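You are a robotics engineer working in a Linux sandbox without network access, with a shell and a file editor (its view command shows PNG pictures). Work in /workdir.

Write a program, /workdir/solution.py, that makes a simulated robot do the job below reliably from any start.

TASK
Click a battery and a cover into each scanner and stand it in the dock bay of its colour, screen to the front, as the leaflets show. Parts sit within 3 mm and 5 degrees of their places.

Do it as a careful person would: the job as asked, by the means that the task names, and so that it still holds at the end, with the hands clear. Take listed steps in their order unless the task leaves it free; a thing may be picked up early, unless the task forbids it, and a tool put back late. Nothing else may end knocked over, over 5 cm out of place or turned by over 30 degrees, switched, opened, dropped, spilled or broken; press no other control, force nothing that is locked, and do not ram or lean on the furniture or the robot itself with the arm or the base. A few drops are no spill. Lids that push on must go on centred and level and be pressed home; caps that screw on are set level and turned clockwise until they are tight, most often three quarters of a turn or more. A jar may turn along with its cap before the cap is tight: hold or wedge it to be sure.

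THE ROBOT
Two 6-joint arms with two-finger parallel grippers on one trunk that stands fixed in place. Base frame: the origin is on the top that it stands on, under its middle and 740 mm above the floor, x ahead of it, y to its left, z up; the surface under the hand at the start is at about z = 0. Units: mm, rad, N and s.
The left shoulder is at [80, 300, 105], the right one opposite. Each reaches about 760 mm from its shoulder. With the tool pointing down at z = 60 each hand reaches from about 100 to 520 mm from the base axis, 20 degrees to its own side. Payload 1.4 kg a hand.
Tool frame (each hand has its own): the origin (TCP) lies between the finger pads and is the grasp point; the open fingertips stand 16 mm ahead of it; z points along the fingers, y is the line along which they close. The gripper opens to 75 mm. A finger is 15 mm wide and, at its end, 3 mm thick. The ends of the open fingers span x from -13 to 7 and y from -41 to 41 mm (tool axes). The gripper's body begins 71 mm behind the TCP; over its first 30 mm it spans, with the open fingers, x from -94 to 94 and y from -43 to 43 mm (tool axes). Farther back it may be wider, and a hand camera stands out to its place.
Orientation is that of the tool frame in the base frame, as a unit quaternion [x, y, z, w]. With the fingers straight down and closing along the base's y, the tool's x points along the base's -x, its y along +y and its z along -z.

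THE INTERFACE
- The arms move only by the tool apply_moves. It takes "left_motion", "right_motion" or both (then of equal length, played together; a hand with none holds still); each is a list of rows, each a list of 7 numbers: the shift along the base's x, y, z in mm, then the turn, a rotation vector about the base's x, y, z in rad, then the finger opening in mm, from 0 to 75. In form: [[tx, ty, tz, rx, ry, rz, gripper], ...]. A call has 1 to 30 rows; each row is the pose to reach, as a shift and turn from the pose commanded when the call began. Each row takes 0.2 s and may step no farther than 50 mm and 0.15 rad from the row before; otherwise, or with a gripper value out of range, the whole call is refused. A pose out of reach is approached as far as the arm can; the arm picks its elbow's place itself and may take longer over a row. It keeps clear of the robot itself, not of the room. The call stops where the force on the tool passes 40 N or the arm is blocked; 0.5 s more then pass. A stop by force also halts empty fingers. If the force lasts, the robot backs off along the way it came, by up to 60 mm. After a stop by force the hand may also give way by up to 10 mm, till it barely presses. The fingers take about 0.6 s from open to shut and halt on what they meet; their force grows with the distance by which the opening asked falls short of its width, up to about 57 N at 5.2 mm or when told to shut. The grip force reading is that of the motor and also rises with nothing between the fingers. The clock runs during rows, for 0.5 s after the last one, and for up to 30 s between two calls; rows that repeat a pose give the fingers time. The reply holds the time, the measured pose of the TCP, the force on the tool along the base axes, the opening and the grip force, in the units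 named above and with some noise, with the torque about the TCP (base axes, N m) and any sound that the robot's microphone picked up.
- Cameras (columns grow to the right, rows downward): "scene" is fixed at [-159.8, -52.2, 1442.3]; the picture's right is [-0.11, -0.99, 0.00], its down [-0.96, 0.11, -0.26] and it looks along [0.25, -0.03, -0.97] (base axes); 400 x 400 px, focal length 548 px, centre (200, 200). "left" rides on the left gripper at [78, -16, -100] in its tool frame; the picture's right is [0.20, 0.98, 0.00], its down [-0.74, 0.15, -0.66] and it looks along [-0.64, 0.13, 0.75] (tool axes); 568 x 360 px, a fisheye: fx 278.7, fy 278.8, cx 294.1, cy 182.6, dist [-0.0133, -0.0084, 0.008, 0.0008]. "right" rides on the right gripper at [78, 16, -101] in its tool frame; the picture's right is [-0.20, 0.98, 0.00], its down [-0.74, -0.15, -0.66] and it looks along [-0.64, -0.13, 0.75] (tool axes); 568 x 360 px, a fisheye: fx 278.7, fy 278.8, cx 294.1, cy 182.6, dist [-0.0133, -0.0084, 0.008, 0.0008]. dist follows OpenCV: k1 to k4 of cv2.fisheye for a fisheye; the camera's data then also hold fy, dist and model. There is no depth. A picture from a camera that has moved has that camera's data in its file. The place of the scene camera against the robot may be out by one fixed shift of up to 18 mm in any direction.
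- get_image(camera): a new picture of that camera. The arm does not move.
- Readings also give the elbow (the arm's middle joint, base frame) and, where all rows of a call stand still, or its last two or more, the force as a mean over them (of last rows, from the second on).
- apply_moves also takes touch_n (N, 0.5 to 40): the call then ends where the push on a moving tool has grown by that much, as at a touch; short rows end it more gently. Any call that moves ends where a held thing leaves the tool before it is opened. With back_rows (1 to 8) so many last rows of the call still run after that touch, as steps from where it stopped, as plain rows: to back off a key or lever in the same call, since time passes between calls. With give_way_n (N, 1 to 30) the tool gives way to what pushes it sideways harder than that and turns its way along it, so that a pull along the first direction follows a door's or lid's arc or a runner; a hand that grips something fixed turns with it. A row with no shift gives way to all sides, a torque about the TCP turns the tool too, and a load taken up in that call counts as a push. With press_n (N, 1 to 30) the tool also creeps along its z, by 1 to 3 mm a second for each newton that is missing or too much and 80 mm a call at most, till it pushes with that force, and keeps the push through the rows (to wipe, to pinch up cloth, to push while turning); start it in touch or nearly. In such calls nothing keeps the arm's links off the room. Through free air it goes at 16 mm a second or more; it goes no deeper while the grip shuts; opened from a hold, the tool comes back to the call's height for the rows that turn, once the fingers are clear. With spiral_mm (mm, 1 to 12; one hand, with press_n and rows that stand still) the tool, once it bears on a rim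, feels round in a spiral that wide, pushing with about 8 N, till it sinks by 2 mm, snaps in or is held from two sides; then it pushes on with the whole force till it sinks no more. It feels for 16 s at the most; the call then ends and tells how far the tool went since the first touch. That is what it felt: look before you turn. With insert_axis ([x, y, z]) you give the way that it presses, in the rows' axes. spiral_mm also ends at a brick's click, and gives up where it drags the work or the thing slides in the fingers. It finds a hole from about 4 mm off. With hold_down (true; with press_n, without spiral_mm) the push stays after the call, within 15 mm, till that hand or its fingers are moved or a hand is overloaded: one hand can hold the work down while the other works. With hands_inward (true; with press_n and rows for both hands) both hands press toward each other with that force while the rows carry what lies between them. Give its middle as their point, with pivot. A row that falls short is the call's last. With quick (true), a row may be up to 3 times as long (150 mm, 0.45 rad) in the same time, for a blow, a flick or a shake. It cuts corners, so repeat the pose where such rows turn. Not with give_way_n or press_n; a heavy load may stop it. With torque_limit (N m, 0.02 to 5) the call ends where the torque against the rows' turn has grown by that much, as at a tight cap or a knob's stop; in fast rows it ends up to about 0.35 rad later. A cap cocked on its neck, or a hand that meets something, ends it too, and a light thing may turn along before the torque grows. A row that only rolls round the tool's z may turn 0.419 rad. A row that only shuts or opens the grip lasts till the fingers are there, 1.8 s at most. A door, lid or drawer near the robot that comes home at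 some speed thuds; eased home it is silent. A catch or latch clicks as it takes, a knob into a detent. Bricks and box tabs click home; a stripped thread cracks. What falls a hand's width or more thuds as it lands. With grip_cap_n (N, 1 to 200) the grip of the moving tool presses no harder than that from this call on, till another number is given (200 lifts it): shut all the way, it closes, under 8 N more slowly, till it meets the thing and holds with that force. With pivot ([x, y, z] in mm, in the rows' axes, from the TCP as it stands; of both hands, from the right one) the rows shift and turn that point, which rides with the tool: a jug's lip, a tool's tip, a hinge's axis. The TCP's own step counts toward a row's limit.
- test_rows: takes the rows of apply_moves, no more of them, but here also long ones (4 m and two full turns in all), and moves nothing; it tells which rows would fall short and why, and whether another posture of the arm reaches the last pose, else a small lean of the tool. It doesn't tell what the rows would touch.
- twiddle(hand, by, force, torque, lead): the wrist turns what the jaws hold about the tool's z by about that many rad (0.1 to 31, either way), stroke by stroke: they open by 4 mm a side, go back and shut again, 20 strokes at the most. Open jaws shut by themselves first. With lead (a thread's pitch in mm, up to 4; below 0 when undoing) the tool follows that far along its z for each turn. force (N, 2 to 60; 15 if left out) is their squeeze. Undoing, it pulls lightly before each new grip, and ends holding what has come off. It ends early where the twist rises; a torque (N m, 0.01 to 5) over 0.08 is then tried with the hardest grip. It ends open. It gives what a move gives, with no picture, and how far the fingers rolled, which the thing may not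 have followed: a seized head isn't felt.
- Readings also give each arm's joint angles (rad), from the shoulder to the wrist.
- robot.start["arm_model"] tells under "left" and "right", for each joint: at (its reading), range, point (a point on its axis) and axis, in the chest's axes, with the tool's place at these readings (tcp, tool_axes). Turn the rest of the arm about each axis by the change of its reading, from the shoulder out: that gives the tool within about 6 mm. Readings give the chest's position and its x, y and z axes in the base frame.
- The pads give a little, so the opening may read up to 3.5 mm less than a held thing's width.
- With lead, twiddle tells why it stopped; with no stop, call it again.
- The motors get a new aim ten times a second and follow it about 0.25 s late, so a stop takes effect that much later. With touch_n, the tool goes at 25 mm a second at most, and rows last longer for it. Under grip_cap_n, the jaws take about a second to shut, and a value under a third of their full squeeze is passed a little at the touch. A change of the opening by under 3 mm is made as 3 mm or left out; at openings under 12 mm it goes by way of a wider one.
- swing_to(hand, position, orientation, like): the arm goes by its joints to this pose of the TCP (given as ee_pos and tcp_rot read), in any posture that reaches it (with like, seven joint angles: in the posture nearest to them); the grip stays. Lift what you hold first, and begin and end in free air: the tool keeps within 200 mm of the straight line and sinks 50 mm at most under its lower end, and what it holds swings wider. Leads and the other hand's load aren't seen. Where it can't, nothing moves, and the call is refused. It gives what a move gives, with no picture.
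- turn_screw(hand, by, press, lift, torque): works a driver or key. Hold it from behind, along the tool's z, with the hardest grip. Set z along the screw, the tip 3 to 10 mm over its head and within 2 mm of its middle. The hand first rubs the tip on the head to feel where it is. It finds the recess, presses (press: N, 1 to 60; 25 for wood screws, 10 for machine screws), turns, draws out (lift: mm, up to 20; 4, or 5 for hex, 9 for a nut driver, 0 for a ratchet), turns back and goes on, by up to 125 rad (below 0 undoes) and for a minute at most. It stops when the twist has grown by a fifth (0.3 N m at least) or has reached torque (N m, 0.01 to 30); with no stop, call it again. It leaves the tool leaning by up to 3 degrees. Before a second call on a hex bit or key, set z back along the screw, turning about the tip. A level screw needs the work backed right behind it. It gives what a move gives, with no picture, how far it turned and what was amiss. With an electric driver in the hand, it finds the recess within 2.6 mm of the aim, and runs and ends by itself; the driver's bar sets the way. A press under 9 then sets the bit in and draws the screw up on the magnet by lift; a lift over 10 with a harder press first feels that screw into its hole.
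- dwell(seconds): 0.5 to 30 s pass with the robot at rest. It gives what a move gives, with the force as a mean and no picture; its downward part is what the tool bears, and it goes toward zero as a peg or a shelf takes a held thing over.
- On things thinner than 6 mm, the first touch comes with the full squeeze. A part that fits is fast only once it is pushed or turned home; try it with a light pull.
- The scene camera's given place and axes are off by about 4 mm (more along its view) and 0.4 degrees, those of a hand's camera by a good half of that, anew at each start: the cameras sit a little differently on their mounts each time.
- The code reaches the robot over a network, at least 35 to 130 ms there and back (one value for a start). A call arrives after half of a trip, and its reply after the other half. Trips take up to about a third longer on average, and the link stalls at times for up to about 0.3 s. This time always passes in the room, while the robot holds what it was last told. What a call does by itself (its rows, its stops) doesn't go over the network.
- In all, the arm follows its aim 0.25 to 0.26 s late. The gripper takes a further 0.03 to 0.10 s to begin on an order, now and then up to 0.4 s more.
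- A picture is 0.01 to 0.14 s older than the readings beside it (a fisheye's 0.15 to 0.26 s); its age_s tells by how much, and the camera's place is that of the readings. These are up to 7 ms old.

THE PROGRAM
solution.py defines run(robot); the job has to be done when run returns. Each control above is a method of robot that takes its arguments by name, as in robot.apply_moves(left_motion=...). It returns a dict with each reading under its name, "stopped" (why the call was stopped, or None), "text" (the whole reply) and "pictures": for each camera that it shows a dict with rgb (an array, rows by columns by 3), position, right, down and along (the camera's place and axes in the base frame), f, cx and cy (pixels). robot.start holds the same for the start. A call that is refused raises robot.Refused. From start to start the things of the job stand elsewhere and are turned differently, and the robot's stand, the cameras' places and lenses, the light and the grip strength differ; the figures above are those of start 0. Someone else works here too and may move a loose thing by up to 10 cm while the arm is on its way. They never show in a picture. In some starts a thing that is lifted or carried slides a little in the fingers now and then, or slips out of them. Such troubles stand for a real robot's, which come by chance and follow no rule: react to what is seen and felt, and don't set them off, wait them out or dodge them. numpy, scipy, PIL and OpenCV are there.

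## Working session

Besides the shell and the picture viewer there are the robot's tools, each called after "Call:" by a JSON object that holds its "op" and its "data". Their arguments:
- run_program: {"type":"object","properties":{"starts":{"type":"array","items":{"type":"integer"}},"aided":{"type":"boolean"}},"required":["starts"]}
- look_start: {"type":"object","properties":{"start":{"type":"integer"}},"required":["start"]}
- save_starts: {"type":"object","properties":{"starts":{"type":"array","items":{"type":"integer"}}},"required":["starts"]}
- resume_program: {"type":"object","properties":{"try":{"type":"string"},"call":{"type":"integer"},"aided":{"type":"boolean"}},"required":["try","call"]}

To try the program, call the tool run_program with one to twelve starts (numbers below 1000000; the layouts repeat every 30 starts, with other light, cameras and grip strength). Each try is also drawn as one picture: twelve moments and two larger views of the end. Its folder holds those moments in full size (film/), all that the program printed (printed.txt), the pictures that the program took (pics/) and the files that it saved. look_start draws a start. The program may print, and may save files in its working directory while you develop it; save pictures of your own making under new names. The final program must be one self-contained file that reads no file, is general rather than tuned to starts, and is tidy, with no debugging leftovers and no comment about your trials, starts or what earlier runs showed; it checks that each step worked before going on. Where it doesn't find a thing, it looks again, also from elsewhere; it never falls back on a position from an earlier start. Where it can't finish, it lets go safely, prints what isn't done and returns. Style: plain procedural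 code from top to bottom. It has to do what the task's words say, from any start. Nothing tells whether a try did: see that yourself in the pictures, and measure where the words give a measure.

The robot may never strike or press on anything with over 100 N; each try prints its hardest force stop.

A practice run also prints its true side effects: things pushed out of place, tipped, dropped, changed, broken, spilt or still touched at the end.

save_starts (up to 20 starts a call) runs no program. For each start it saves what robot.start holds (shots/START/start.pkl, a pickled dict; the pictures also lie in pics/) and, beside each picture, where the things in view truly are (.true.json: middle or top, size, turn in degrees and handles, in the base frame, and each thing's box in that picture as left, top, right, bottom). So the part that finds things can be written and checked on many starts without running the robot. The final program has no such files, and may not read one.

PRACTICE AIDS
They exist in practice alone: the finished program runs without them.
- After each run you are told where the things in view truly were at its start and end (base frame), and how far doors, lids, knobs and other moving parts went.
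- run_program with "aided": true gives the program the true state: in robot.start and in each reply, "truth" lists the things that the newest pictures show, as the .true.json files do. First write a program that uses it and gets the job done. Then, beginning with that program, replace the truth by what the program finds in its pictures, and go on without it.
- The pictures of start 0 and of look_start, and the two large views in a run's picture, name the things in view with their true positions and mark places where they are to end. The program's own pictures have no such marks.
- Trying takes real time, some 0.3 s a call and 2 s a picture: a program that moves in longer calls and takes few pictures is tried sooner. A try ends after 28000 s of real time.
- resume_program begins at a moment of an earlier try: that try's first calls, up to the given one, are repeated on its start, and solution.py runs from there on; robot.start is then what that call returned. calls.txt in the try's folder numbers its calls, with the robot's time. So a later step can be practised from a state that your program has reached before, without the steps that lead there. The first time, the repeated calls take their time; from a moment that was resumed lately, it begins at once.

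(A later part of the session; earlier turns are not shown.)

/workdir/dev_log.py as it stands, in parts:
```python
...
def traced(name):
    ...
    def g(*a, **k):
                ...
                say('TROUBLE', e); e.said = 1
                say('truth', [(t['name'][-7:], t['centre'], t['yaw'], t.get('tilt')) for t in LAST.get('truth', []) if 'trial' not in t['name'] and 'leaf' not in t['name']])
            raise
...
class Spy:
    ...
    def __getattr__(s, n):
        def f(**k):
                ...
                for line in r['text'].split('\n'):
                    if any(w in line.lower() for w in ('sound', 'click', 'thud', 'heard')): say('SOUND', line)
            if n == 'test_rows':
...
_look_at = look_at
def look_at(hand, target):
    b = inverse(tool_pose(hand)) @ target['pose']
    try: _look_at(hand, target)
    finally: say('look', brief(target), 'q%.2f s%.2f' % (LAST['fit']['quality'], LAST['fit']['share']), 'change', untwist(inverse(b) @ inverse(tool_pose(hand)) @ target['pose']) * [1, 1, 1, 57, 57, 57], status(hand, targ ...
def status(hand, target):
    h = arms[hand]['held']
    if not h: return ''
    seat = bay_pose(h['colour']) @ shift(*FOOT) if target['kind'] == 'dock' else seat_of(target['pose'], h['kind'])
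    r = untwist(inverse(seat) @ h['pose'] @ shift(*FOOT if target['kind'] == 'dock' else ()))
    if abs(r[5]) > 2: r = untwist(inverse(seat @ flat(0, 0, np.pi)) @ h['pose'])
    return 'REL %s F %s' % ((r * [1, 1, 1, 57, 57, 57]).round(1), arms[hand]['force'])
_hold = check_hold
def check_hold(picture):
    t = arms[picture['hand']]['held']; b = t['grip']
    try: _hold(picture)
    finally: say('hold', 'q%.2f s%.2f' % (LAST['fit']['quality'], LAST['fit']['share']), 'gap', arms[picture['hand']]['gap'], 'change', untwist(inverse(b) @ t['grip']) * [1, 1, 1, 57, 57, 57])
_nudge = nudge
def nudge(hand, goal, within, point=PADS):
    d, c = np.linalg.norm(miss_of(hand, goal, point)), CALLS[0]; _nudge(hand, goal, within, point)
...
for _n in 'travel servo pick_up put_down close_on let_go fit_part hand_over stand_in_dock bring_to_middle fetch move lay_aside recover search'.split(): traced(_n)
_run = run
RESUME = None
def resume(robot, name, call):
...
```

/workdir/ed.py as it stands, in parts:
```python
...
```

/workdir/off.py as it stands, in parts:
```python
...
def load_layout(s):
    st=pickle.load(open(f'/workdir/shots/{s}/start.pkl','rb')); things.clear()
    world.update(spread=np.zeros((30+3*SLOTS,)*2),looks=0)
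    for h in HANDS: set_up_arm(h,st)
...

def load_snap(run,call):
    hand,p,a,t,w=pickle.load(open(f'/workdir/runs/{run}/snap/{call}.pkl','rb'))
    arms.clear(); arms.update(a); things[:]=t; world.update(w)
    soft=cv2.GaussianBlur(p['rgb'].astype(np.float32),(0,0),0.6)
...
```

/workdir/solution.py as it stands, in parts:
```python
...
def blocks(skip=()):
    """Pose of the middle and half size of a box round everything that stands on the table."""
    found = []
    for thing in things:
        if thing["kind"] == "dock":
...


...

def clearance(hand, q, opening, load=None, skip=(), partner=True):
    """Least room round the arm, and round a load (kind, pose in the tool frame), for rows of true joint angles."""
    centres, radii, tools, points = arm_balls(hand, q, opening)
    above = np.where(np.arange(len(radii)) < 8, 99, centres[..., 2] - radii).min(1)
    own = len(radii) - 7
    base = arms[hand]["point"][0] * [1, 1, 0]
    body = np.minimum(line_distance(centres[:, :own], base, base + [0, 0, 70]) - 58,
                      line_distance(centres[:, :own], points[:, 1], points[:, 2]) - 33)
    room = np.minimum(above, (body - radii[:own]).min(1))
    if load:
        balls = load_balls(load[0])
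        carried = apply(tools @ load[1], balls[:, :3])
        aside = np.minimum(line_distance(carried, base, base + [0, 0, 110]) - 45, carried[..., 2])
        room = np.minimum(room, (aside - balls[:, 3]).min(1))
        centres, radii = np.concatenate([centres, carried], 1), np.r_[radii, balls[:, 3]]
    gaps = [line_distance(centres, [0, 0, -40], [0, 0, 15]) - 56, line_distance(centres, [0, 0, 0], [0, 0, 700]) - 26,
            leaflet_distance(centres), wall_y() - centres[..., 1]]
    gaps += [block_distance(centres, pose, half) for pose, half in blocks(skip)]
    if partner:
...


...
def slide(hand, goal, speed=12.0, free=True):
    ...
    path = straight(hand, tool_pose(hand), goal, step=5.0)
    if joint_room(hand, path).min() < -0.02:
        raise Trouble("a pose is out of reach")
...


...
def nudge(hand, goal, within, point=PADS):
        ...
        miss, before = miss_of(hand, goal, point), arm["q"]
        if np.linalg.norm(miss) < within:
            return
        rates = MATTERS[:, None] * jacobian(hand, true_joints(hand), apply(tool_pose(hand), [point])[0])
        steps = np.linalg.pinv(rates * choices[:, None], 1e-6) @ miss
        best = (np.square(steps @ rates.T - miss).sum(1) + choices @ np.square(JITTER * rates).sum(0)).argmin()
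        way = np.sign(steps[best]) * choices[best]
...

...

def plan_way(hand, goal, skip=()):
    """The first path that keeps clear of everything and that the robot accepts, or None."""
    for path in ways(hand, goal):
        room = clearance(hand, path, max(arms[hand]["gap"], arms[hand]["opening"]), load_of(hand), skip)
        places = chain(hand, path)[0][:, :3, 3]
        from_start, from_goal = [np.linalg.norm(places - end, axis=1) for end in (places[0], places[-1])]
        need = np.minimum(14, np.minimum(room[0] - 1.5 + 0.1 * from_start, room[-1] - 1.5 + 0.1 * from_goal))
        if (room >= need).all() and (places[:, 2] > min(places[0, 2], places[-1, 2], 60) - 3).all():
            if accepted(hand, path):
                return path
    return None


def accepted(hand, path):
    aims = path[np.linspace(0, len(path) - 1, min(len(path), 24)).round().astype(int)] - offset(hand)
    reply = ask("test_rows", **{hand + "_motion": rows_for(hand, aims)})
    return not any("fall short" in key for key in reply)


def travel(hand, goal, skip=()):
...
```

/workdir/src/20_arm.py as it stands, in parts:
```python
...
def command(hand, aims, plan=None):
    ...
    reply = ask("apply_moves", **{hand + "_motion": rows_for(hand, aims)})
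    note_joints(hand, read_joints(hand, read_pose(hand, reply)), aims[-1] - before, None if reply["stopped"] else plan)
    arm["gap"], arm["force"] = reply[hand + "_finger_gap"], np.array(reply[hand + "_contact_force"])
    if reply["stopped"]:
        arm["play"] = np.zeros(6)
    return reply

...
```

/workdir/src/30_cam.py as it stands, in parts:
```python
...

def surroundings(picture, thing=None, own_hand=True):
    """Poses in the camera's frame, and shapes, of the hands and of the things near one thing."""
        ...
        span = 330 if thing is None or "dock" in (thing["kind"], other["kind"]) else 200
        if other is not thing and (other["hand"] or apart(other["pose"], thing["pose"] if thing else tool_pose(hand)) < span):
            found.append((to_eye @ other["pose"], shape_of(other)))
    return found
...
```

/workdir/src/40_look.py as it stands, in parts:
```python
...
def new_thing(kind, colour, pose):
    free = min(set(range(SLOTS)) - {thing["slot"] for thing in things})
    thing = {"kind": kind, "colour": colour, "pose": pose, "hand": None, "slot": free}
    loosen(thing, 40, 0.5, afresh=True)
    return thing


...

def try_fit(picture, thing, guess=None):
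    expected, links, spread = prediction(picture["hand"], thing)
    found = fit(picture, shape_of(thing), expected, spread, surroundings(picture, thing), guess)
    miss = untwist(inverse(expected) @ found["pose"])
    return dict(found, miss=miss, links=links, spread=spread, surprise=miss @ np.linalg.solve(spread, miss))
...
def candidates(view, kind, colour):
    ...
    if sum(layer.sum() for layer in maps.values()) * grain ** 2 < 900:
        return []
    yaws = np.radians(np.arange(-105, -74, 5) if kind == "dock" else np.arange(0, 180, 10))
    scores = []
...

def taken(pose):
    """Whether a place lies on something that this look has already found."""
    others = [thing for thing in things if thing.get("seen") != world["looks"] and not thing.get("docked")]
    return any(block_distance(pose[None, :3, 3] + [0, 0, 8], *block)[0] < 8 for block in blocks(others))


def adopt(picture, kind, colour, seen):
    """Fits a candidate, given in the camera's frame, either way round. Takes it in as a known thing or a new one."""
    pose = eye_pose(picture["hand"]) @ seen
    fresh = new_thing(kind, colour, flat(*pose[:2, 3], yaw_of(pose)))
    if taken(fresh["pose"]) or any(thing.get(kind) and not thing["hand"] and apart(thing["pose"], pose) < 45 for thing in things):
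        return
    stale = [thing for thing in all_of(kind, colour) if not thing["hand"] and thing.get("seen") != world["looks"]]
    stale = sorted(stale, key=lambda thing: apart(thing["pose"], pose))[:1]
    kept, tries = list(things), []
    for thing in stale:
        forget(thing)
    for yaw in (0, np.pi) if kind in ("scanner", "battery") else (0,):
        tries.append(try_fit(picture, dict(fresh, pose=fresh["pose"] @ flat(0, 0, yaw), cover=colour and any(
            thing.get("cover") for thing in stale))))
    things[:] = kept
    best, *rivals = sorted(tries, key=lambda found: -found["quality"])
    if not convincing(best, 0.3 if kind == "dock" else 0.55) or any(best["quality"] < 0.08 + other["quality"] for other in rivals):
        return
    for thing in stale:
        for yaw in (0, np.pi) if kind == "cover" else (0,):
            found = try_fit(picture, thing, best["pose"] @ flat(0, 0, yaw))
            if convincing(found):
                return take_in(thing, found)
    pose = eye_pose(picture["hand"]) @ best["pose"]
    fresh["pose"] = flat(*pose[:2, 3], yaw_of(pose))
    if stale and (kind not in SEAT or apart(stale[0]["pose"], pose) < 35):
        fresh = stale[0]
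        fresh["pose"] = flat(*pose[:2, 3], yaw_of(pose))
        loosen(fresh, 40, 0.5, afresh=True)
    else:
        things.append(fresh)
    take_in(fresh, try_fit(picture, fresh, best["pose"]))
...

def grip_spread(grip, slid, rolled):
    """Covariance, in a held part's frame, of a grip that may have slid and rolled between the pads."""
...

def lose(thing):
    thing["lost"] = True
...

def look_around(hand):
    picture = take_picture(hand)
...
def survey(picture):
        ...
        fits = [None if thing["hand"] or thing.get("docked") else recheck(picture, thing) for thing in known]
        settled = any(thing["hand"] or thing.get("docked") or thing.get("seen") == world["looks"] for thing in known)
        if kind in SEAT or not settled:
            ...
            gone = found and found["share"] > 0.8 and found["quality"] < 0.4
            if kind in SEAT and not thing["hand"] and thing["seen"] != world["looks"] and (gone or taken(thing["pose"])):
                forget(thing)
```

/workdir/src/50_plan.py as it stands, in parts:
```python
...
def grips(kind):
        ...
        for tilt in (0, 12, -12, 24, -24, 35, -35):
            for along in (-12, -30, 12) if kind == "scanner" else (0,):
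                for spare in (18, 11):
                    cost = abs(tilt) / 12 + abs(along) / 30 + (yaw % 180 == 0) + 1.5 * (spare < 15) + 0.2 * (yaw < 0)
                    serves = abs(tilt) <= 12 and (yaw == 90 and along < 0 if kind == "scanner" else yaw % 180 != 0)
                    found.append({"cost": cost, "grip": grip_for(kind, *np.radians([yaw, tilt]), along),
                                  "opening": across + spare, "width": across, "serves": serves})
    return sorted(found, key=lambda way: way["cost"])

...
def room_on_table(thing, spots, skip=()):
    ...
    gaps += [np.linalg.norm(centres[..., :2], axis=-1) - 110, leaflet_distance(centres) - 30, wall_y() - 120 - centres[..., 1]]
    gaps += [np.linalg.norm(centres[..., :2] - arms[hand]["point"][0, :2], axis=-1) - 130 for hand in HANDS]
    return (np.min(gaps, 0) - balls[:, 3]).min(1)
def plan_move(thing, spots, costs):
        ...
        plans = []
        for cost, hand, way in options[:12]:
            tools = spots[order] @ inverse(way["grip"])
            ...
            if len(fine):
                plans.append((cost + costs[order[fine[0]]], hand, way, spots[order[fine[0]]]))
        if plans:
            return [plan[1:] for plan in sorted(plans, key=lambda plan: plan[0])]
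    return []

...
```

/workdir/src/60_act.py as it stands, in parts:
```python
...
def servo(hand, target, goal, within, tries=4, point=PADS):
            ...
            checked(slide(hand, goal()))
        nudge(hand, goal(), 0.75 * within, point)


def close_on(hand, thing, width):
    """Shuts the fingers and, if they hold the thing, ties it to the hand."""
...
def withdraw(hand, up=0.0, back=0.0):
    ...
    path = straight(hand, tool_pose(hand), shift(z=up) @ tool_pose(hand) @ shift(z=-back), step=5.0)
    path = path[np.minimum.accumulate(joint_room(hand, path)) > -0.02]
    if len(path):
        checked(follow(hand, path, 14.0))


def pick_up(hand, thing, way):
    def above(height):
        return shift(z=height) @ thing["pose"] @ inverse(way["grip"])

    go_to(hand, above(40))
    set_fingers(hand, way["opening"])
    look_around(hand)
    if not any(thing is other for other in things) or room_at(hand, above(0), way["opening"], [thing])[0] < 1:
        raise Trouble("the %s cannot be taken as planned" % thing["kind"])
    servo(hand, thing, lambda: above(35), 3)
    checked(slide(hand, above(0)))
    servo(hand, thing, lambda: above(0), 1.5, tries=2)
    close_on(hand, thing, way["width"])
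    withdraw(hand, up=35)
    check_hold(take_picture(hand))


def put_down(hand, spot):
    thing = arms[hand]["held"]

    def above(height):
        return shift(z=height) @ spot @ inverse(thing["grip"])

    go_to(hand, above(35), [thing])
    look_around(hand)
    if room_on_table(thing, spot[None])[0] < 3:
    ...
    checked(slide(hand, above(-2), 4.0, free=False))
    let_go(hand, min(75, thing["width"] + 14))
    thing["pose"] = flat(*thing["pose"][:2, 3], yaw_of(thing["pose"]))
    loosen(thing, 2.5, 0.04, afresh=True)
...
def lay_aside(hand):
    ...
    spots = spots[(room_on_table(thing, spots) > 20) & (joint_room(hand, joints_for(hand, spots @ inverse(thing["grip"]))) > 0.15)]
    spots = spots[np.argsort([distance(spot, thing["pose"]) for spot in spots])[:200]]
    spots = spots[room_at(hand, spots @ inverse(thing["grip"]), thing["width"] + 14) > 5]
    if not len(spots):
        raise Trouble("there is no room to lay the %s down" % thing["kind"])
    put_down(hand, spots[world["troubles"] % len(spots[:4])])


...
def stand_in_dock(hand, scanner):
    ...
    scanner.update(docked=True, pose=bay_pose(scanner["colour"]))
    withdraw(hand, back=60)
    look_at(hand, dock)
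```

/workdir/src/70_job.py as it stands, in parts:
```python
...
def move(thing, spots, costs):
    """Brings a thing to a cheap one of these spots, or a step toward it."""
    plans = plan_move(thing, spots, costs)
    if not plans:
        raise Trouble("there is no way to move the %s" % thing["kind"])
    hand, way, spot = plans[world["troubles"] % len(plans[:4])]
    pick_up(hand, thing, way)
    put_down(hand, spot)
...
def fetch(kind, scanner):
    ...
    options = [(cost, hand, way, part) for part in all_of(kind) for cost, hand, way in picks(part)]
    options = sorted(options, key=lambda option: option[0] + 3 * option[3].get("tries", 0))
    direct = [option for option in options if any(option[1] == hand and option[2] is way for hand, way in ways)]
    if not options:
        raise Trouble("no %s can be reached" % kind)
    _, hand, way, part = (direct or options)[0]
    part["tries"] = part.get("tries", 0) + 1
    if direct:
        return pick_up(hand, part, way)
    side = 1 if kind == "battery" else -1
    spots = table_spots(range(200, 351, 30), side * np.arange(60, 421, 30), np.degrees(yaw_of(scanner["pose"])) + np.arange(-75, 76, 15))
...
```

```bash
cd /workdir && python3 - <<'E'
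exec(open('ed.py').read())
# ---- arm
sub(A,'''def clearance(hand, q, opening, load=None, skip=(), partner=True):
    """Least room round the arm, and round a load (kind, pose in the tool frame), for rows of true joint angles."""
    centres, radii, tools, points = arm_balls(hand, q, opening)
    above = np.where(np.arange(len(radii)) < 8, 99, centres[..., 2] - radii).min(1)
    own = len(radii) - 7
    base = arms[hand]["point"][0] * [1, 1, 0]
    body = np.minimum(line_distance(centres[:, :own], base, base + [0, 0, 70]) - 58,
                      line_distance(centres[:, :own], points[:, 1], points[:, 2]) - 33)
    room = np.minimum(above, (body - radii[:own]).min(1))
    if load:
        balls = load_balls(load[0])
        carried = apply(tools @ load[1], balls[:, :3])
        aside = np.minimum(line_distance(carried, base, base + [0, 0, 110]) - 45, carried[..., 2])
        room = np.minimum(room, (aside - balls[:, 3]).min(1))
        centres, radii = np.concatenate([centres, carried], 1), np.r_[radii, balls[:, 3]]
    gaps = [line_distance(centres, [0, 0, -40], [0, 0, 15]) - 56, line_distance(centres, [0, 0, 0], [0, 0, 700]) - 26,
            leaflet_distance(centres), wall_y() - centres[..., 1]]
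''','''def trunk_distance(points):
    return np.minimum(line_distance(points, [0, 0, -40], [0, 0, 15]) - 56, line_distance(points, [0, 0, 0], [0, 0, 700]) - 26)


def foot_of(hand):
    """The middle of the plate on which an arm stands."""
    return arms[hand]["point"][0] * [1, 1, 0]


def own_room(hand, centres, radii, _, points):
    """From arm_balls, the least room between the hand and the arm's base, its upper arm and the trunk."""
    centres, radii = centres[:, :-7], radii[:-7]
    gaps = [line_distance(centres, foot_of(hand), foot_of(hand) + [0, 0, 70]) - 58,
            line_distance(centres, points[:, 1], points[:, 2]) - 33, trunk_distance(centres)]
    return (np.min(gaps, 0) - radii).min(1)


def clearance(hand, q, opening, load=None, skip=(), partner=True):
    """Least room round the arm, and round a load (kind, pose in the tool frame), for rows of true joint angles."""
    centres, radii, tools, points = arm_balls(hand, q, opening)
    room = np.minimum((centres[:, 8:, 2] - radii[8:]).min(1), own_room(hand, centres, radii, tools, points))
    if load:
        balls = load_balls(load[0])
        carried = apply(tools @ load[1], balls[:, :3])
        aside = np.minimum(line_distance(carried, foot_of(hand), foot_of(hand) + [0, 0, 110]) - 45, carried[..., 2])
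        room = np.minimum(room, (aside - balls[:, 3]).min(1))
        centres, radii = np.concatenate([centres, carried], 1), np.r_[radii, balls[:, 3]]
    gaps = [trunk_distance(centres), leaflet_distance(centres), wall_y() - centres[..., 1]]
''')
sub(A,'''    """Pose of the middle and half size of a box round everything that stands on the table."""
    found = []
''','''    """Pose of the middle and half size of a box round everything that stands on the table."""
    found = [(shift(*foot_of(hand)), np.array([36, 100, 6])) for hand in HANDS]
''')
setdef(A,'plan_way','''def plan_way(hand, goal, skip=()):
    """The first path that keeps clear of everything and that the robot accepts, or None.

    A path may begin and end with little room, but should soon gain more.
    """
    tight = []
    for path in ways(hand, goal):
        room = clearance(hand, path, max(arms[hand]["gap"], arms[hand]["opening"]), load_of(hand), skip)
        places = chain(hand, path)[0][:, :3, 3]
        if places[:, 2].min() < min(places[0, 2], places[-1, 2], 60) - 3:
            continue
        need = np.min([room[end] - 1.5 + 0.1 * np.linalg.norm(places - places[end], axis=1) for end in (0, -1)], 0)
        if (room >= np.minimum(need, 14)).all():
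            if accepted(hand, path):
                return path
        elif (room >= np.minimum(need, 6)).all():
            tight.append((np.minimum(room - np.minimum(need, 14), 0).sum(), path))
    return next((path for _, path in sorted(tight, key=lambda way: -way[0])[:4] if accepted(hand, path)), None)
''')
sub(A,'''        if np.linalg.norm(miss) < within:
            return
        rates =''','''        if np.linalg.norm(miss) < within:
            return
        if np.abs(arm["play"]).max() > 0.06:
            raise Trouble("the %s arm is held up" % hand)
        rates =''')
sub(A,'if joint_room(hand, path).min() < -0.02:','if joint_room(hand, path).min() < min(0.015, joint_room(hand, true_joints(hand)) - 0.002):')
E
python3 - <<'E'
import re
s=open('/workdir/dev_log.py').read()
s=s.replace("('sound', 'click', 'thud', 'heard')): say('SOUND', line)","('sound', 'click', 'thud', 'heard')) or n == 'apply_moves' and any(w in line for w in ('short', 'command', 'slid', 'reach')) and not r['stopped']: say('SOUND', line[:300])")
s=s.replace("""say('truth', [(t['name'][-7:], t['centre'], t['yaw'], t.get('tilt')) for t in LAST.get('truth', []) if 'trial' not in t['name'] and 'leaf' not in t['name']])""","""say('truth', *['%s(%d,%d,%d %d/%d)' % (t['name'].split()[-1][0], *t['centre'], t['yaw'], t.get('tilt') or 0) for t in LAST.get('truth', []) if 'trial' not in t['name'] and 'leaf' not in t['name']])""")
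open('/workdir/dev_log.py','w').write(s)
E
cat > dev_x9.py <<'E'


def run(robot):
    robot = Spy(robot)
    world.update(robot=robot, lens=robot.start["pictures"], spread=np.zeros((30 + 3 * SLOTS,) * 2), looks=0, clicks=0, troubles=0)
    for hand in HANDS: set_up_arm(hand, robot.start)
    try:
        pose = flat(163, -329, np.radians(-95)); h = 'right'
        travel(h, pointing([255, -315, 165], 0, 0.1)); take_picture(h)
        for tilt in (-35, -24, -30):
            for along in (0, 12, 24):
                for z in (0, 10, 20):
                    tool = shift(z=z) @ pose @ inverse(grip_for('cover', np.pi / 2, np.radians(tilt), along))
                    q = joints_for(h, tool)
                    say(tilt, along, z, own_room(h, *arm_balls(h, q, 70)), clearance(h, q, 70), accepted(h, swing(true_joints(h), q)))
        tool = pose @ inverse(grip_for('cover', np.pi / 2, np.radians(-24), 0))
        travel(h, shift(z=60) @ pose @ inverse(grip_for('cover', np.pi / 2, np.radians(-35), 0)))
        slide(h, shift(z=10) @ tool); say(LAST['reply']['text']); say(arms[h]['play'] * 1000, tool_pose(h)[:3, 3], tool[:3, 3])
        for k in range(2):
            r = ask('apply_moves', right_motion=[[-10, 0, 0, 0, 0, 0, 75]] * 2); say(r['text']); say(list(r))
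        for k in range(3):
            r = ask('apply_moves', right_motion=[[10, 0, 0, 0, 0, 0, 75]] * 2); say(r['text'][:400])
    except Exception: traceback.print_exc(file=OUT)
E
cat src/*.py dev_log.py dev_x9.py > solution.py
```

```text
(no output)
```

Call:
{"op": "run_program", "data": {"starts": [32], "aided": true}}

```text
start 32: the program ran to its end; ended at 12 s after 38 calls; force stops 0; side effects: none; picture: runs/016_start32/film.png
truly, at the start (base frame, mm): parcel scanner middle [261.0, -62.0, 14.0], turned -86.0 degrees; parcel scanner middle [322.0, -273.0, 14.0], turned -96.0 degrees; parcel scanner middle [274.0, 42.0, 14.0], turned -82.0 degrees; parcel scanner middle [318.0, -186.0, 14.0], turned -90.0 degrees; scanner battery middle [228.0, 131.0, 9.0], turned -49.0 degrees; battery cover middle [161.0, -327.0, 7.0], turned -95.0 degrees; scanner battery middle [183.0, 226.0, 9.0], turned -116.0 degrees; battery cover middle [151.0, -419.0, 7.0], turned -121.0 degrees; scanner battery middle [455.0, 185.0, 9.0], turned -86.0 degrees; battery cover middle [266.0, -356.0, 7.0], turned -80.0 degrees; scanner battery middle [445.0, 247.0, 9.0], turned -110.0 degrees; battery cover middle [348.0, -465.0, 7.0], turned -31.0 degrees; leaflet middle [604.0, -347.0, 133.0], turned -90.0 degrees; leaflet middle [603.0, 118.0, 133.0], turned -89.0 degrees; trial parcel middle [795.0, -452.0, 23.0], turned 83.0 degrees
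truly, at the end (base frame, mm): parcel scanner middle [261.0, -62.0, 14.0], turned -86.0 degrees; parcel scanner middle [322.0, -273.0, 14.0], turned -96.0 degrees; parcel scanner middle [274.0, 42.0, 14.0], turned -82.0 degrees; parcel scanner middle [318.0, -186.0, 14.0], turned -90.0 degrees; scanner battery middle [228.0, 131.0, 9.0], turned -49.0 degrees; battery cover middle [161.0, -327.0, 7.0], turned -95.0 degrees; scanner battery middle [183.0, 226.0, 9.0], turned -116.0 degrees; battery cover middle [151.0, -419.0, 7.0], turned -121.0 degrees; scanner battery middle [455.0, 185.0, 9.0], turned -86.0 degrees; battery cover middle [266.0, -356.0, 7.0], turned -80.0 degrees; scanner battery middle [445.0, 247.0, 9.0], turned -110.0 degrees; battery cover middle [348.0, -465.0, 7.0], turned -31.0 degrees; leaflet middle [603.0, 118.0, 133.0], turned -89.0 degrees; leaflet middle [604.0, -347.0, 133.0], turned -90.0 degrees
```

```bash
cd /workdir && cat runs/016_start32/out.txt | grep -v -E '^(left|chest|right_(mom|fing|elb|tcp))' | cut -c1-330
```

```text
   0    0    0  travel right [ 255. -315.  165.]
   4    2    2  -35 0 0 [18.89] [8.37] True
   5    2    2  -35 0 10 [18.02] [18.02] True
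   6    2    2  -35 0 20 [17.5] [17.5] True
   7    2    2  -35 12 0 [27.76] [8.37] True
   8    2    2  -35 12 10 [26.61] [18.37] True
   9    2    2  -35 12 20 [25.78] [25.78] True
  10    2    2  -35 24 0 [36.26] [8.37] True
  11    2    2  -35 24 10 [34.85] [18.37] True
  12    2    2  -35 24 20 [33.73] [28.37] True
  13    2    3  REFUSED row 15 (row 15: the arm would meet the robot's body; short by 12.0 mm and 0.035 rad; no clear posture reaches the last pose from here; it does with th
  13    2    3  -24 0 0 [4.97] [4.97] False
  14    2    3  REFUSED row 14 (row 14: the arm would meet the robot's body; short by 6.0 mm and 0.017 rad; no clear posture reaches the last pose from here; it does with the
  14    2    3  -24 0 10 [5.48] [5.48] False
  15    2    3  -24 0 20 [6.33] [6.33] True
  16    2    3  -24 12 0 [14.92] [14.92] True
  17    2    3  -24 12 10 [15.05] [15.05] True
  18    2    3  -24 12 20 [15.5] [15.5] True
  19    2    3  -24 24 0 [24.68] [15.41] True
  20    2    3  -24 24 10 [24.46] [24.46] True
  21    2    3  -24 24 20 [24.53] [24.53] True
  22    2    3  -30 0 0 [13.04] [12.75] True
  23    2    3  -30 0 10 [12.77] [12.77] True
  24    2    4  -30 0 20 [12.83] [12.83] True
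  25    2    4  -30 12 0 [22.45] [12.75] True
  26    2    4  -30 12 10 [21.85] [21.85] True
  27    2    4  -30 12 20 [21.56] [21.56] True
  28    2    4  -30 24 0 [31.57] [12.75] True
  29    2    4  -30 24 10 [30.66] [22.75] True
  30    2    4  -30 24 20 [30.04] [30.04] True
  30    2    4  travel right [ 169. -329.   81.]
  33    8    7  SOUND right hand out of reach, approached as far as the arm can: row 5 (row 5: the arm would meet the robot's body; short by 7.0 mm and 0.035 rad)
  33    8    7  t: 7.7
right_ee_pos: [167.2, -328.9, 39.8]
right_contact_force: [3.1, 0.2, -0.2]
right_joint angles: [-0.175, 0.073, 0.0, 2.286, 1.232, 1.607, -0.086]
right hand out of reach, approached as far as the arm can: row 5 (row 5: the arm would meet the robot's body; short by 7.0 mm and 0.035 rad)
right joints allow a turn about the tool's z of: [2.094, -1.745]
  33    8    7  [-10.17 -27.48  50.04 -65.45 -11.12 -11.  ] [ 167.05 -329.04   39.57] [ 166.5  -329.31   21.46]
  34    8    7  SOUND right hand out of reach, approached as far as the arm can: row 1 (row 1: the arm would meet the robot's body; short by 10.0 mm and 0.0 rad)
  34    8    7  t: 8.4
right_ee_pos: [167.9, -329.2, 38.8]
right_contact_force: [2.8, 0.5, -0.4]
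right_joint angles: [-0.175, 0.073, 0.0, 2.288, 1.227, 1.607, -0.087]
right hand out of reach, approached as far as the arm can: row 1 (row 1: the arm would meet the robot's body; short by 10.0 mm and 0.0 rad)
right joints allow a turn about the tool's z of: [2.094, -1.745]
  34    8    7  ['stopped', 'text', 't', 'left_ee_pos', 'left_tcp_rot', 'left_contact_force', 'left_moment', 'left_finger_gap', 'left_finger_force', 'left_joint angles', 'left_elbow', 'right_ee_pos', 'right_tcp_rot', 'right_contact_force', 'right_moment', 'right_finger_gap', 'right_finger_force', 'right_joint angles', 'right_elb
  35    9    8  SOUND right hand out of reach, approached as far as the arm can: row 1 (row 1: the arm would meet the robot's body; short by 10.0 mm and 0.0 rad)
  35    9    8  t: 9.2
right_ee_pos: [167.9, -329.2, 38.8]
right_contact_force: [1.7, 0.5, 0.2]
right_joint angles: [-0.176, 0.073, 0.0, 2.288, 1.227, 1.607, -0.087]
right hand out of reach, approached as far as the arm can: row 1 (row 1: the arm would meet the robot's body; short by 10.0 mm and 0.0 rad)
right joints allow a turn about the tool's z of: [2.094, -1.745]
  35    9    8  ['stopped', 'text', 't', 'left_ee_pos', 'left_tcp_rot', 'left_contact_force', 'left_moment', 'left_finger_gap', 'left_finger_force', 'left_joint angles', 'left_elbow', 'right_ee_pos', 'right_tcp_rot', 'right_contact_force', 'right_moment', 'right_finger_gap', 'right_finger_force', 'right_joint angles', 'right_elb
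  36   10    8  t: 10.1
right_ee_pos: [172.8, -330.0, 38.8]
right_contact_force: [
  37   11    9  t: 11.1
right_ee_pos: [183.7, -330.7, 38.0]
right_contact_force
  38   12   10  t: 12.0
right_ee_pos: [195.3, -331.6, 36.8]
right_contact_f
```

```bash
cd /workdir && python3 - <<'E'
exec(open('ed.py').read())
sub(A,'''    note_joints(hand, read_joints(hand, read_pose(hand, reply)), aims[-1] - before, None if reply["stopped"] else plan)
    arm["gap"], arm["force"] = reply[hand + "_finger_gap"], np.array(reply[hand + "_contact_force"])
    if reply["stopped"]:
        arm["play"] = np.zeros(6)
''','''    short = "out of reach" in reply["text"]
    note_joints(hand, read_joints(hand, read_pose(hand, reply)), aims[-1] - before, None if reply["stopped"] or short else plan)
    arm["gap"], arm["force"] = reply[hand + "_finger_gap"], np.array(reply[hand + "_contact_force"])
    if short and np.abs(arm["play"]).max() > 0.04:
        reply["stopped"] = reply["stopped"] or "the pose is out of reach"
    if reply["stopped"]:
        arm["play"] = np.zeros(6)
''')
# ---- look
setdef(L,'adopt','''def adopt(picture, kind, colour, seen):
    """Fits a candidate, given in the camera's frame, either way round. Takes it in as a known thing or a new one."""
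    pose = eye_pose(picture["hand"]) @ seen
    if taken(pose) or any(thing.get(kind) and not thing["hand"] and apart(thing["pose"], pose) < 45 for thing in things):
        return
    stale = [thing for thing in all_of(kind, colour) if not thing["hand"] and thing["seen"] != world["looks"]]
    known = min(stale, key=lambda thing: apart(thing["pose"], pose), default=None)
    fresh = new_thing(kind, colour, flat(*pose[:2, 3], yaw_of(pose)))
    fresh["cover"] = known and known.get("cover")
    others = surroundings(picture, fresh, without=known)
    tries = [try_fit(picture, dict(fresh, pose=fresh["pose"] @ flat(0, 0, yaw)), others=others)
             for yaw in ((0, np.pi) if kind in ("scanner", "battery") else (0,))]
    best, *rivals = sorted(tries, key=lambda found: -found["quality"])
    if not convincing(best, 0.3 if kind == "dock" else 0.55) or best["quality"] < (0.85 if kind == "cover" else 0.68):
        return
    if any(best["quality"] < 0.08 + other["quality"] for other in rivals):
        return
    for yaw in () if known is None else (0, np.pi) if kind == "cover" else (0,):
        guess = best["pose"] @ flat(0, 0, yaw)
        found = try_fit(picture, known, guess)
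        if convincing(found, 0.3) and distance(found["pose"], guess) < 15:
            return take_in(known, found)
    pose = eye_pose(picture["hand"]) @ best["pose"]
    if known and (kind not in SEAT or apart(known["pose"], pose) < 35):
        fresh = known
        loosen(fresh, 40, 0.5, afresh=True)
    else:
        things.append(fresh)
    fresh["pose"] = flat(*pose[:2, 3], yaw_of(pose))
    take_in(fresh, try_fit(picture, fresh, best["pose"]))
''')
sub(L,'''def try_fit(picture, thing, guess=None):''','''def try_fit(picture, thing, guess=None, others=None):''')
sub(L,'''spread, surroundings(picture, thing), guess)
    miss = untwist(inverse(expected)''','''spread, others or surroundings(picture, thing), guess)
    miss = untwist(inverse(expected)''')
sub(C,'def surroundings(picture, thing=None, own_hand=True):','def surroundings(picture, thing=None, own_hand=True, without=None):')
sub(C,'''        if other is not thing and (other["hand"] or apart(other["pose"], thing["pose"] if thing else tool_pose(hand)) < span):
''','''        near = other["hand"] or apart(other["pose"], thing["pose"] if thing else tool_pose(hand)) < span
        if near and other is not thing and other is not without:
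''')
sub(L,'"hand": None, "slot": free}','"hand": None, "slot": free, "seen": None, "lost": False}')
setdef(L,'taken','''def taken(pose):
    """Whether a place lies on the robot, or on something that this look has already found."""
    others = [thing for thing in things if thing["seen"] != world["looks"] and not thing.get("docked")]
    place = np.r_[pose[:2, 3], 8][None]
    return min(trunk_distance(place)[0], *(block_distance(place, *block)[0] for block in blocks(others))) < 8
''')
sub(L,'thing.get("seen")','thing["seen"]')
setdef(L,'look_at','''def look_at(hand, target):
    """Takes a picture and fits the held part and the target. Looks again, all round, where the target is not there."""
    for _ in range(2):
        picture = take_picture(hand)
        if arms[hand]["held"]:
            check_hold(picture)
        if target["kind"] != "dock" and not target["hand"]:
            loosen(target, 0.6, 0.006)
        found = try_fit(picture, target)
        if convincing(found, 0.08 if target["kind"] == "dock" else 0.2):
            return take_in(target, found)
        ask("dwell", seconds=0.5)
    if not target["hand"]:
        survey(picture)
    if target["seen"] != world["looks"]:
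        target["lost"], world["last seen"] = not target["hand"], target["pose"]
        raise Trouble("the %s is not where it was" % target["kind"])
''')
s=open(L).read(); i=s.index('def lose('); j=s.index('def look_around'); open(L,'w').write(s[:i]+s[j:])
sub(L,'''(gone or taken(thing["pose"])):
                forget(thing)''','''(gone or taken(thing["pose"])):
                world["last seen"] = thing["pose"]
                forget(thing)


def missing():
    """How many things of the job are not known, or are not where they were."""
    there = [thing for thing in things if not thing["lost"]]
    count = {kind: sum(thing["kind"] == kind for thing in there) + sum(bool(thing.get(kind)) for thing in things)
             for kind in (*SIZE, "dock")}
    return sum(max(0, len(COLOURS) - count[kind]) for kind in SIZE) + 1 - count["dock"]''')
# ---- plan
sub(P,'''            for along in (-12, -30, 12) if kind == "scanner" else (0,):
                for spare in (18, 11):
                    cost = abs(tilt) / 12 + abs(along) / 30 + (yaw % 180 == 0) + 1.5 * (spare < 15) + 0.2 * (yaw < 0)
                    serves = abs(tilt) <= 12 and (yaw == 90 and along < 0 if kind == "scanner" else yaw % 180 != 0)
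                    found.append({"cost": cost, "grip": grip_for(kind, *np.radians([yaw, tilt]), along),
                                  "opening": across + spare, "width": across, "serves": serves})
''','''            for along in {"scanner": (-12, -30, 12), "cover": (0, 20, -20), "battery": (0, -14)[:1 + bool(yaw % 180)]}[kind]:
                for spare in (18, 11):
                    cost = abs(tilt) / 12 + abs(along) / 30 + (yaw % 180 == 0) + 1.5 * (spare < 15) + 0.2 * (yaw < 0)
                    serves = yaw == 90 and along < 0 if kind == "scanner" else yaw % 180 != 0 and along == 0
                    found.append({"cost": cost, "grip": grip_for(kind, *np.radians([yaw, tilt]), along),
                                  "opening": across + spare, "width": across, "serves": serves and abs(tilt) <= 12})
''')
setdef(P,'picks','''def risk_at(hand, tools, opening):
    """The cost of tool poses that are near a joint's stop, near the robot itself, or near where a step has failed."""
    q = joints_for(hand, tools)
    cost = 10 * np.maximum(0, 0.2 - joint_room(hand, q)) + np.maximum(0, 22 - own_room(hand, *arm_balls(hand, q, opening))) / 5
    for snag in world["snags"]:
        away = np.linalg.norm((tools - snag) * [21, 21, 21, 1], axis=(1, 2))
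        cost += 3 * (away < 5) + (away < 50)
    return cost


def picks(thing, hands=HANDS):
    """The hands and grips that can take a thing as it lies, with their cost, the best first."""
    found = []
    for hand, opening in product(hands, {way["opening"] for way in grips(thing["kind"])}):
        ways = [way for way in grips(thing["kind"]) if way["opening"] == opening]
        tools = thing["pose"] @ inverse([way["grip"] for way in ways])
        room = room_at(hand, tools, opening, [thing])
        fine = np.flatnonzero(room > 2.5)
        if len(fine):
            costs = risk_at(hand, tools[fine], opening) + np.maximum(0, 8 - room[fine]) / 2
            found += [(ways[k]["cost"] + cost, hand, ways[k]) for k, cost in zip(fine, costs)]
    return sorted(found, key=lambda pick: pick[0])
''')
sub(P,'''        for cost, hand, way in options[:12]:''','''        for cost, hand, way in options[:16]:''')
sub(P,'''                plans.append((cost + costs[order[fine[0]]], hand, way, spots[order[fine[0]]]))
        if plans:
            return [plan[1:] for plan in sorted(plans, key=lambda plan: plan[0])]
    return []''','''                total = cost + costs[order[fine]] + risk_at(hand, tools[fine], way["opening"])
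                plans.append((total.min(), hand, way, spots[order[fine[total.argmin()]]]))
        if plans:
            return min(plans, key=lambda plan: plan[0])[1:]
    raise Trouble("there is no way to move the %s" % thing["kind"])''')
sub(P,'''        return []
    goal''','''        raise Trouble("the %s cannot be taken, or has no place to go" % thing["kind"])
    goal''')
sub(P,'''np.linalg.norm(centres[..., :2] - arms[hand]["point"][0, :2], axis=-1) - 130''','''np.linalg.norm(centres[..., :2] - foot_of(hand)[:2], axis=-1) - 130''')
# ---- act
sub(X,'''    if len(path):
        checked(follow(hand, path, 14.0))''','''    if len(path):
        checked(follow(hand, path, 14.0))''')
sub(X,'''joint_room(hand, path)) > -0.02]''','''joint_room(hand, path)) > min(0.015, joint_room(hand, true_joints(hand)))]''')
sub(X,'''        nudge(hand, goal(), 0.75 * within, point)
''','''        nudge(hand, goal(), 0.75 * within, point)
    if np.linalg.norm(miss_of(hand, goal(), point)) > 1.5 + within:
        raise Trouble("the %s hand does not get to its place" % hand)
''')
setdef(X,'pick_up','''def pick_up(hand, thing, way):
    def above(height):
        return shift(z=height) @ thing["pose"] @ inverse(way["grip"])

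    world["snags"].append(above(0))
    go_to(hand, above(40))
    set_fingers(hand, way["opening"])
    look_around(hand)
    if not any(thing is other for other in things):
        raise Trouble("the %s is not where it was" % thing["kind"])
    servo(hand, thing, lambda: above(35), 3)
    if room_at(hand, above(0), way["opening"], [thing])[0] < 1 or not accepted(hand, straight(hand, above(35), above(-2))):
        raise Trouble("the %s cannot be taken as planned" % thing["kind"])
    checked(slide(hand, above(0)))
    servo(hand, thing, lambda: above(0), 1.5, tries=2)
    if tool_pose(hand)[2, 3] > above(4)[2, 3]:
        raise Trouble("the fingers do not get down beside the %s" % thing["kind"])
    close_on(hand, thing, way["width"])
    world["snags"].pop()
    withdraw(hand, up=35)
    check_hold(take_picture(hand))
''')
sub(X,'''    go_to(hand, above(35), [thing])
''','''    world["snags"].append(above(0))
    go_to(hand, above(35), [thing])
''')
sub(X,'''    let_go(hand, min(75, thing["width"] + 14))
''','''    if tool_pose(hand)[2, 3] > above(6)[2, 3]:
        raise Trouble("something lies under the %s" % thing["kind"])
    world["snags"].pop()
    let_go(hand, min(75, thing["width"] + 14))
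''')
sub(X,'''    spots = spots[np.argsort([distance(spot, thing["pose"]) for spot in spots])[:200]]
    spots = spots[room_at(hand, spots @ inverse(thing["grip"]), thing["width"] + 14) > 5]
    if not len(spots):
        raise Trouble("there is no room to lay the %s down" % thing["kind"])
    put_down(hand, spots[world["troubles"] % len(spots[:4])])''','''    spots = spots[np.argsort([distance(spot, thing["pose"]) for spot in spots])[:200]]
    spots = spots[room_at(hand, spots @ inverse(thing["grip"]), thing["width"] + 14) > 5]
    if not len(spots):
        raise Trouble("there is no room to lay the %s down" % thing["kind"])
    risk = risk_at(hand, spots @ inverse(thing["grip"]), thing["width"] + 14)
    put_down(hand, spots[(risk + np.arange(len(spots)) / 20).argmin()])''')
sub(X,'''    withdraw(hand, back=60)
    look_at(hand, dock)
''','''    withdraw(hand, back=60)
    if not stands_in_bay(take_picture(hand), scanner):
        scanner.update(docked=False, lost=True)
        raise Trouble("the scanner is not seen standing in its bay")
''')
sub(L,'''def grip_spread(''','''def stands_in_bay(picture, scanner):
    """Whether a picture shows a scanner standing at the bottom of its bay."""
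    standing = dict(scanner, pose=bay_pose(scanner["colour"]), slot=find("dock")["slot"])
    expected, _, spread = prediction(picture["hand"], standing)
    spread += np.diag(np.square([2, 2, 2, 0.05, 0.05, 0.05]))
    found = fit(picture, shape_of(scanner), expected, spread, surroundings(picture, standing, without=scanner))
    foot = apply(inverse(expected) @ found["pose"], [FOOT])[0] - FOOT
    return found["quality"] > 0.55 and found["share"] > 0.25 and np.abs(foot).max() < 6


def grip_spread(''')
sub(L,'''        settled = any(''','''        if kind == "scanner" and known and known[0]["lost"] and known[0].get("cover") and stands_in_bay(picture, known[0]):
            known[0].update(docked=True, lost=False, pose=bay_pose(colour))
        settled = any(''')
# ---- job
sub(J,'''    plans = plan_move(thing, spots, costs)
    if not plans:
        raise Trouble("there is no way to move the %s" % thing["kind"])
    hand, way, spot = plans[world["troubles"] % len(plans[:4])]
''','''    hand, way, spot = plan_move(thing, spots, costs)
''')
sub(J,'''    options = sorted(options, key=lambda option: option[0] + 3 * option[3].get("tries", 0))
    direct = [option for option in options if any(option[1] == hand and option[2] is way for hand, way in ways)]
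    if not options:
        raise Trouble("no %s can be reached" % kind)
    _, hand, way, part = (direct or options)[0]
    part["tries"] = part.get("tries", 0) + 1
    if direct:
        return pick_up(hand, part, way)
''','''    if not options:
        raise Trouble("no %s can be reached" % kind)
    direct = [any(option[1] == hand and option[2] is way for hand, way in ways) for option in options]
    best = np.argmin([option[0] - 3 * straightaway for option, straightaway in zip(options, direct)])
    _, hand, way, part = options[best]
    if direct[best]:
        return pick_up(hand, part, way)
''')
sub(J,'''    for kind, name in (("dock", None), ("scanner", colour)):
        known = find(kind, name)
        if not search(lambda: find(kind, name) and not find(kind, name)["lost"], known and known["pose"]):
            raise Trouble("the %s is not to be seen" % kind)
    scanner = find("scanner", colour)
''','''    if missing() > world["missed"]:
        search(lambda: missing() <= world["missed"], world["last seen"])
    world["missed"] = missing()
    for kind, name in (("dock", None), ("scanner", colour)):
        known = find(kind, name)
        if not search(lambda: find(kind, name) and not find(kind, name)["lost"], known and known["pose"]):
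            raise Trouble("the %s is not to be seen" % kind)
    scanner = find("scanner", colour)
    if scanner.get("docked"):
        return
''')
sub(J,'''            loosen(thing, 40, 0.5, afresh=True)
            if thing["kind"] in SEAT:''','''            loosen(thing, 40, 0.5, afresh=True)
            world["last seen"] = thing["pose"]
            if thing["kind"] in SEAT:''')
sub(J,'''looks=0, clicks=0, troubles=0)
    for hand in HANDS:
        set_up_arm(hand, robot.start)
    search(lambda: len(things) >= 13)
''','''looks=0, clicks=0, troubles=0)
    world.update({"snags": [], "missed": 0, "last seen": None})
    for hand in HANDS:
        set_up_arm(hand, robot.start)
''')
s=open('off.py').read()
s=s.replace("looks=0)","looks=0,snags=[])").replace("things[:]=t; world.update(w)","things[:]=t; world.setdefault('snags',[]); world.update(w)")
open('off.py','w').write(s)
s=open('dev_log.py').read()
s=s.replace("_run = run\n","""_stands = stands_in_bay
def stands_in_bay(picture, scanner):
    r = _stands(picture, scanner); say('stands', r, 'q%.2f s%.2f' % (LAST['fit']['quality'], LAST['fit']['share'])); return r
_run = run
""")
open('dev_log.py','w').write(s)
E
sed -i 's/def try_fit(picture,thing,guess=None):/def try_fit(picture,thing,guess=None,others=None):/; s/f=_tf(picture,thing,guess);/f=_tf(picture,thing,guess,others);/' tmp/d1.py; python3 tmp/d1.py 015_start38 11 | grep -E 'TAKE'; python3 tmp/d3.py | head -8
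cat > tmp/d4.py <<'E'
exec(open('/workdir/off.py').read())
import re
for run_ in ('015_start32','015_start35','015_start38','015_start40'):
    lines=open(f'/workdir/runs/{run_}/out.txt').read().split('\n')
    st=False
    for i,l in enumerate(lines):
        if 'stand_in_dock' in l: st=l.split()[-3 if l.split()[-2][0] in '-0123456789' else -2]; col=re.search(r'(\w+)scanner',l).group(1); letgo=False
        if st and 'let_go' in l: letgo=True
        if st and letgo and 'look dock' in l:
            c=int(l.split()[0]); p=load_snap(run_,c); s=find('scanner',col)
            _f=fit; 
            def fit(*a,**k):
                global F; F=_f(*a,**k); return F
            r=stands_in_bay(p,s); fit=_f
            print(run_,c,col,r,'q%.2f s%.2f'%(F['quality'],F['share']),untwist(inverse(bay_pose(col)@shift(*FOOT))@eye_pose(p['hand'])@F['pose']@shift(*FOOT))*[1,1,1,57,57,57]); st=False
E
python3 tmp/d4.py
```

```text
  TAKE dock [456. 139.]
  TAKE cover [ 445. -143.]
  TAKE cover [ 338. -102.]
  TAKE cover [ 231. -175.]
right 0.9 [126.83  22.79  20.  ] [ 0.  0. -1.] [11.96] [1.25 0.32 1.88 0.94 1.57 1.29]
right 1.2 [109.37  23.44  21.13] [-0.21  0.01 -0.98] [14.81] [1.21 0.37 1.86 0.98 1.37 1.24]
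left 1.7 [132.29  22.59  20.9 ] [-0.21  0.01 -0.98] [22.06] [ 1.39  0.12  2.09  0.97  1.37 -1.79]
right 1.7 [132.29  22.59  20.9 ] [-0.21  0.01 -0.98] [22.07] [ 1.39  0.28  1.9   0.99  1.36 -1.71]
right 2.0 [114.59  23.25  21.01] [-0.41  0.02 -0.91] [22.36] [ 1.34  0.31  1.87  1.05  1.16 -1.78]
left 2.3 [114.59  23.25  21.01] [-0.41  0.02 -0.91] [22.34] [ 1.33  0.16  2.06  1.05  1.17 -1.88]
right 2.4 [126.83  22.79  20.  ] [ 0.  0. -1.] [11.99] [1.25 0.32 1.88 0.94 1.57 1.29]
right 2.7 [134.58  22.51  21.01] [-0.41  0.02 -0.91] [21.89] [ 1.28  0.33  1.84  1.08  1.17 -1.85]
015_start32 185 red True q0.97 s0.84 [ 0.57  1.32  1.05  3.53 -1.56 -0.37]
015_start32 391 yellow True q0.85 s0.84 [-0.14  1.49  1.49  4.1   0.88  0.22]
015_start32 604 green True q0.81 s0.82 [ 0.23 -0.65  1.04  2.45  0.74  0.03]
015_start35 172 red True q0.96 s0.84 [-0.05  1.14  1.28  3.66 -0.86 -0.21]
015_start35 375 yellow True q0.84 s0.84 [-0.06  0.28  1.66  1.72  0.26  0.2 ]
015_start35 545 green True q0.83 s0.83 [-0.96 -0.41  1.05  3.94  0.71 -0.02]
015_start35 688 blue True q0.85 s0.83 [-0.48 -1.08  1.    3.8   0.91 -0.06]
015_start38 232 red True q0.91 s0.82 [ 0.18 -1.19  1.6   3.05 -0.63  0.11]
015_start40 248 red True q0.94 s0.85 [0.04 1.21 1.05 3.65 1.91 0.34]
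015_start40 426 yellow True q0.87 s0.83 [ 0.36 -0.69  0.71  3.82  0.28  0.01]
015_start40 602 green True q0.83 s0.82 [-1.65 -1.61  0.17  4.01  0.57 -0.25]
015_start40 789 blue True q0.86 s0.82 [-0.88 -1.79  0.01  3.91  0.74 -0.35]
```

Call:
{"op": "look_start", "data": {"start": 35}}

```text
t: 0.0
left_ee_pos: [397.5, 294.1, 113.7]
left_tcp_rot: [-0.002, 1.0, -0.007, -0.006]
left_contact_force: [-0.5, -0.2, 0.0]
left_moment: [-0.05, -0.01, 0.02]
left_finger_gap: 75.0
left_finger_force: 0.1
left_joint angles: [0.009, 0.438, 0.0, 1.335, 1.381, 1.557, 0.014]
left_elbow: [191.9, 299.1, 344.0]
right_ee_pos: [398.1, -294.5, 121.7]
right_tcp_rot: [0.004, 1.0, 0.005, -0.01]
right_contact_force: [0.8, 0.9, -0.2]
right_moment: [0.01, -0.03, 0.01]
right_finger_gap: 75.0
right_finger_force: 0.1
right_joint angles: [0.009, 0.454, 0.0, 1.285, 1.426, 1.56, 0.016]
right_elbow: [196.0, -299.1, 341.9]
chest position: [-0.0, -0.0, 104.9]
chest axes: [[1.0, 0.0, 0.0], [0.0, 1.0, 0.0], [0.0, 0.0, 1.0]]
pictures: runs/017_start35/pics/000_scene.png, runs/017_start35/pics/000_right.png, runs/017_start35/pics/000_left.png
```

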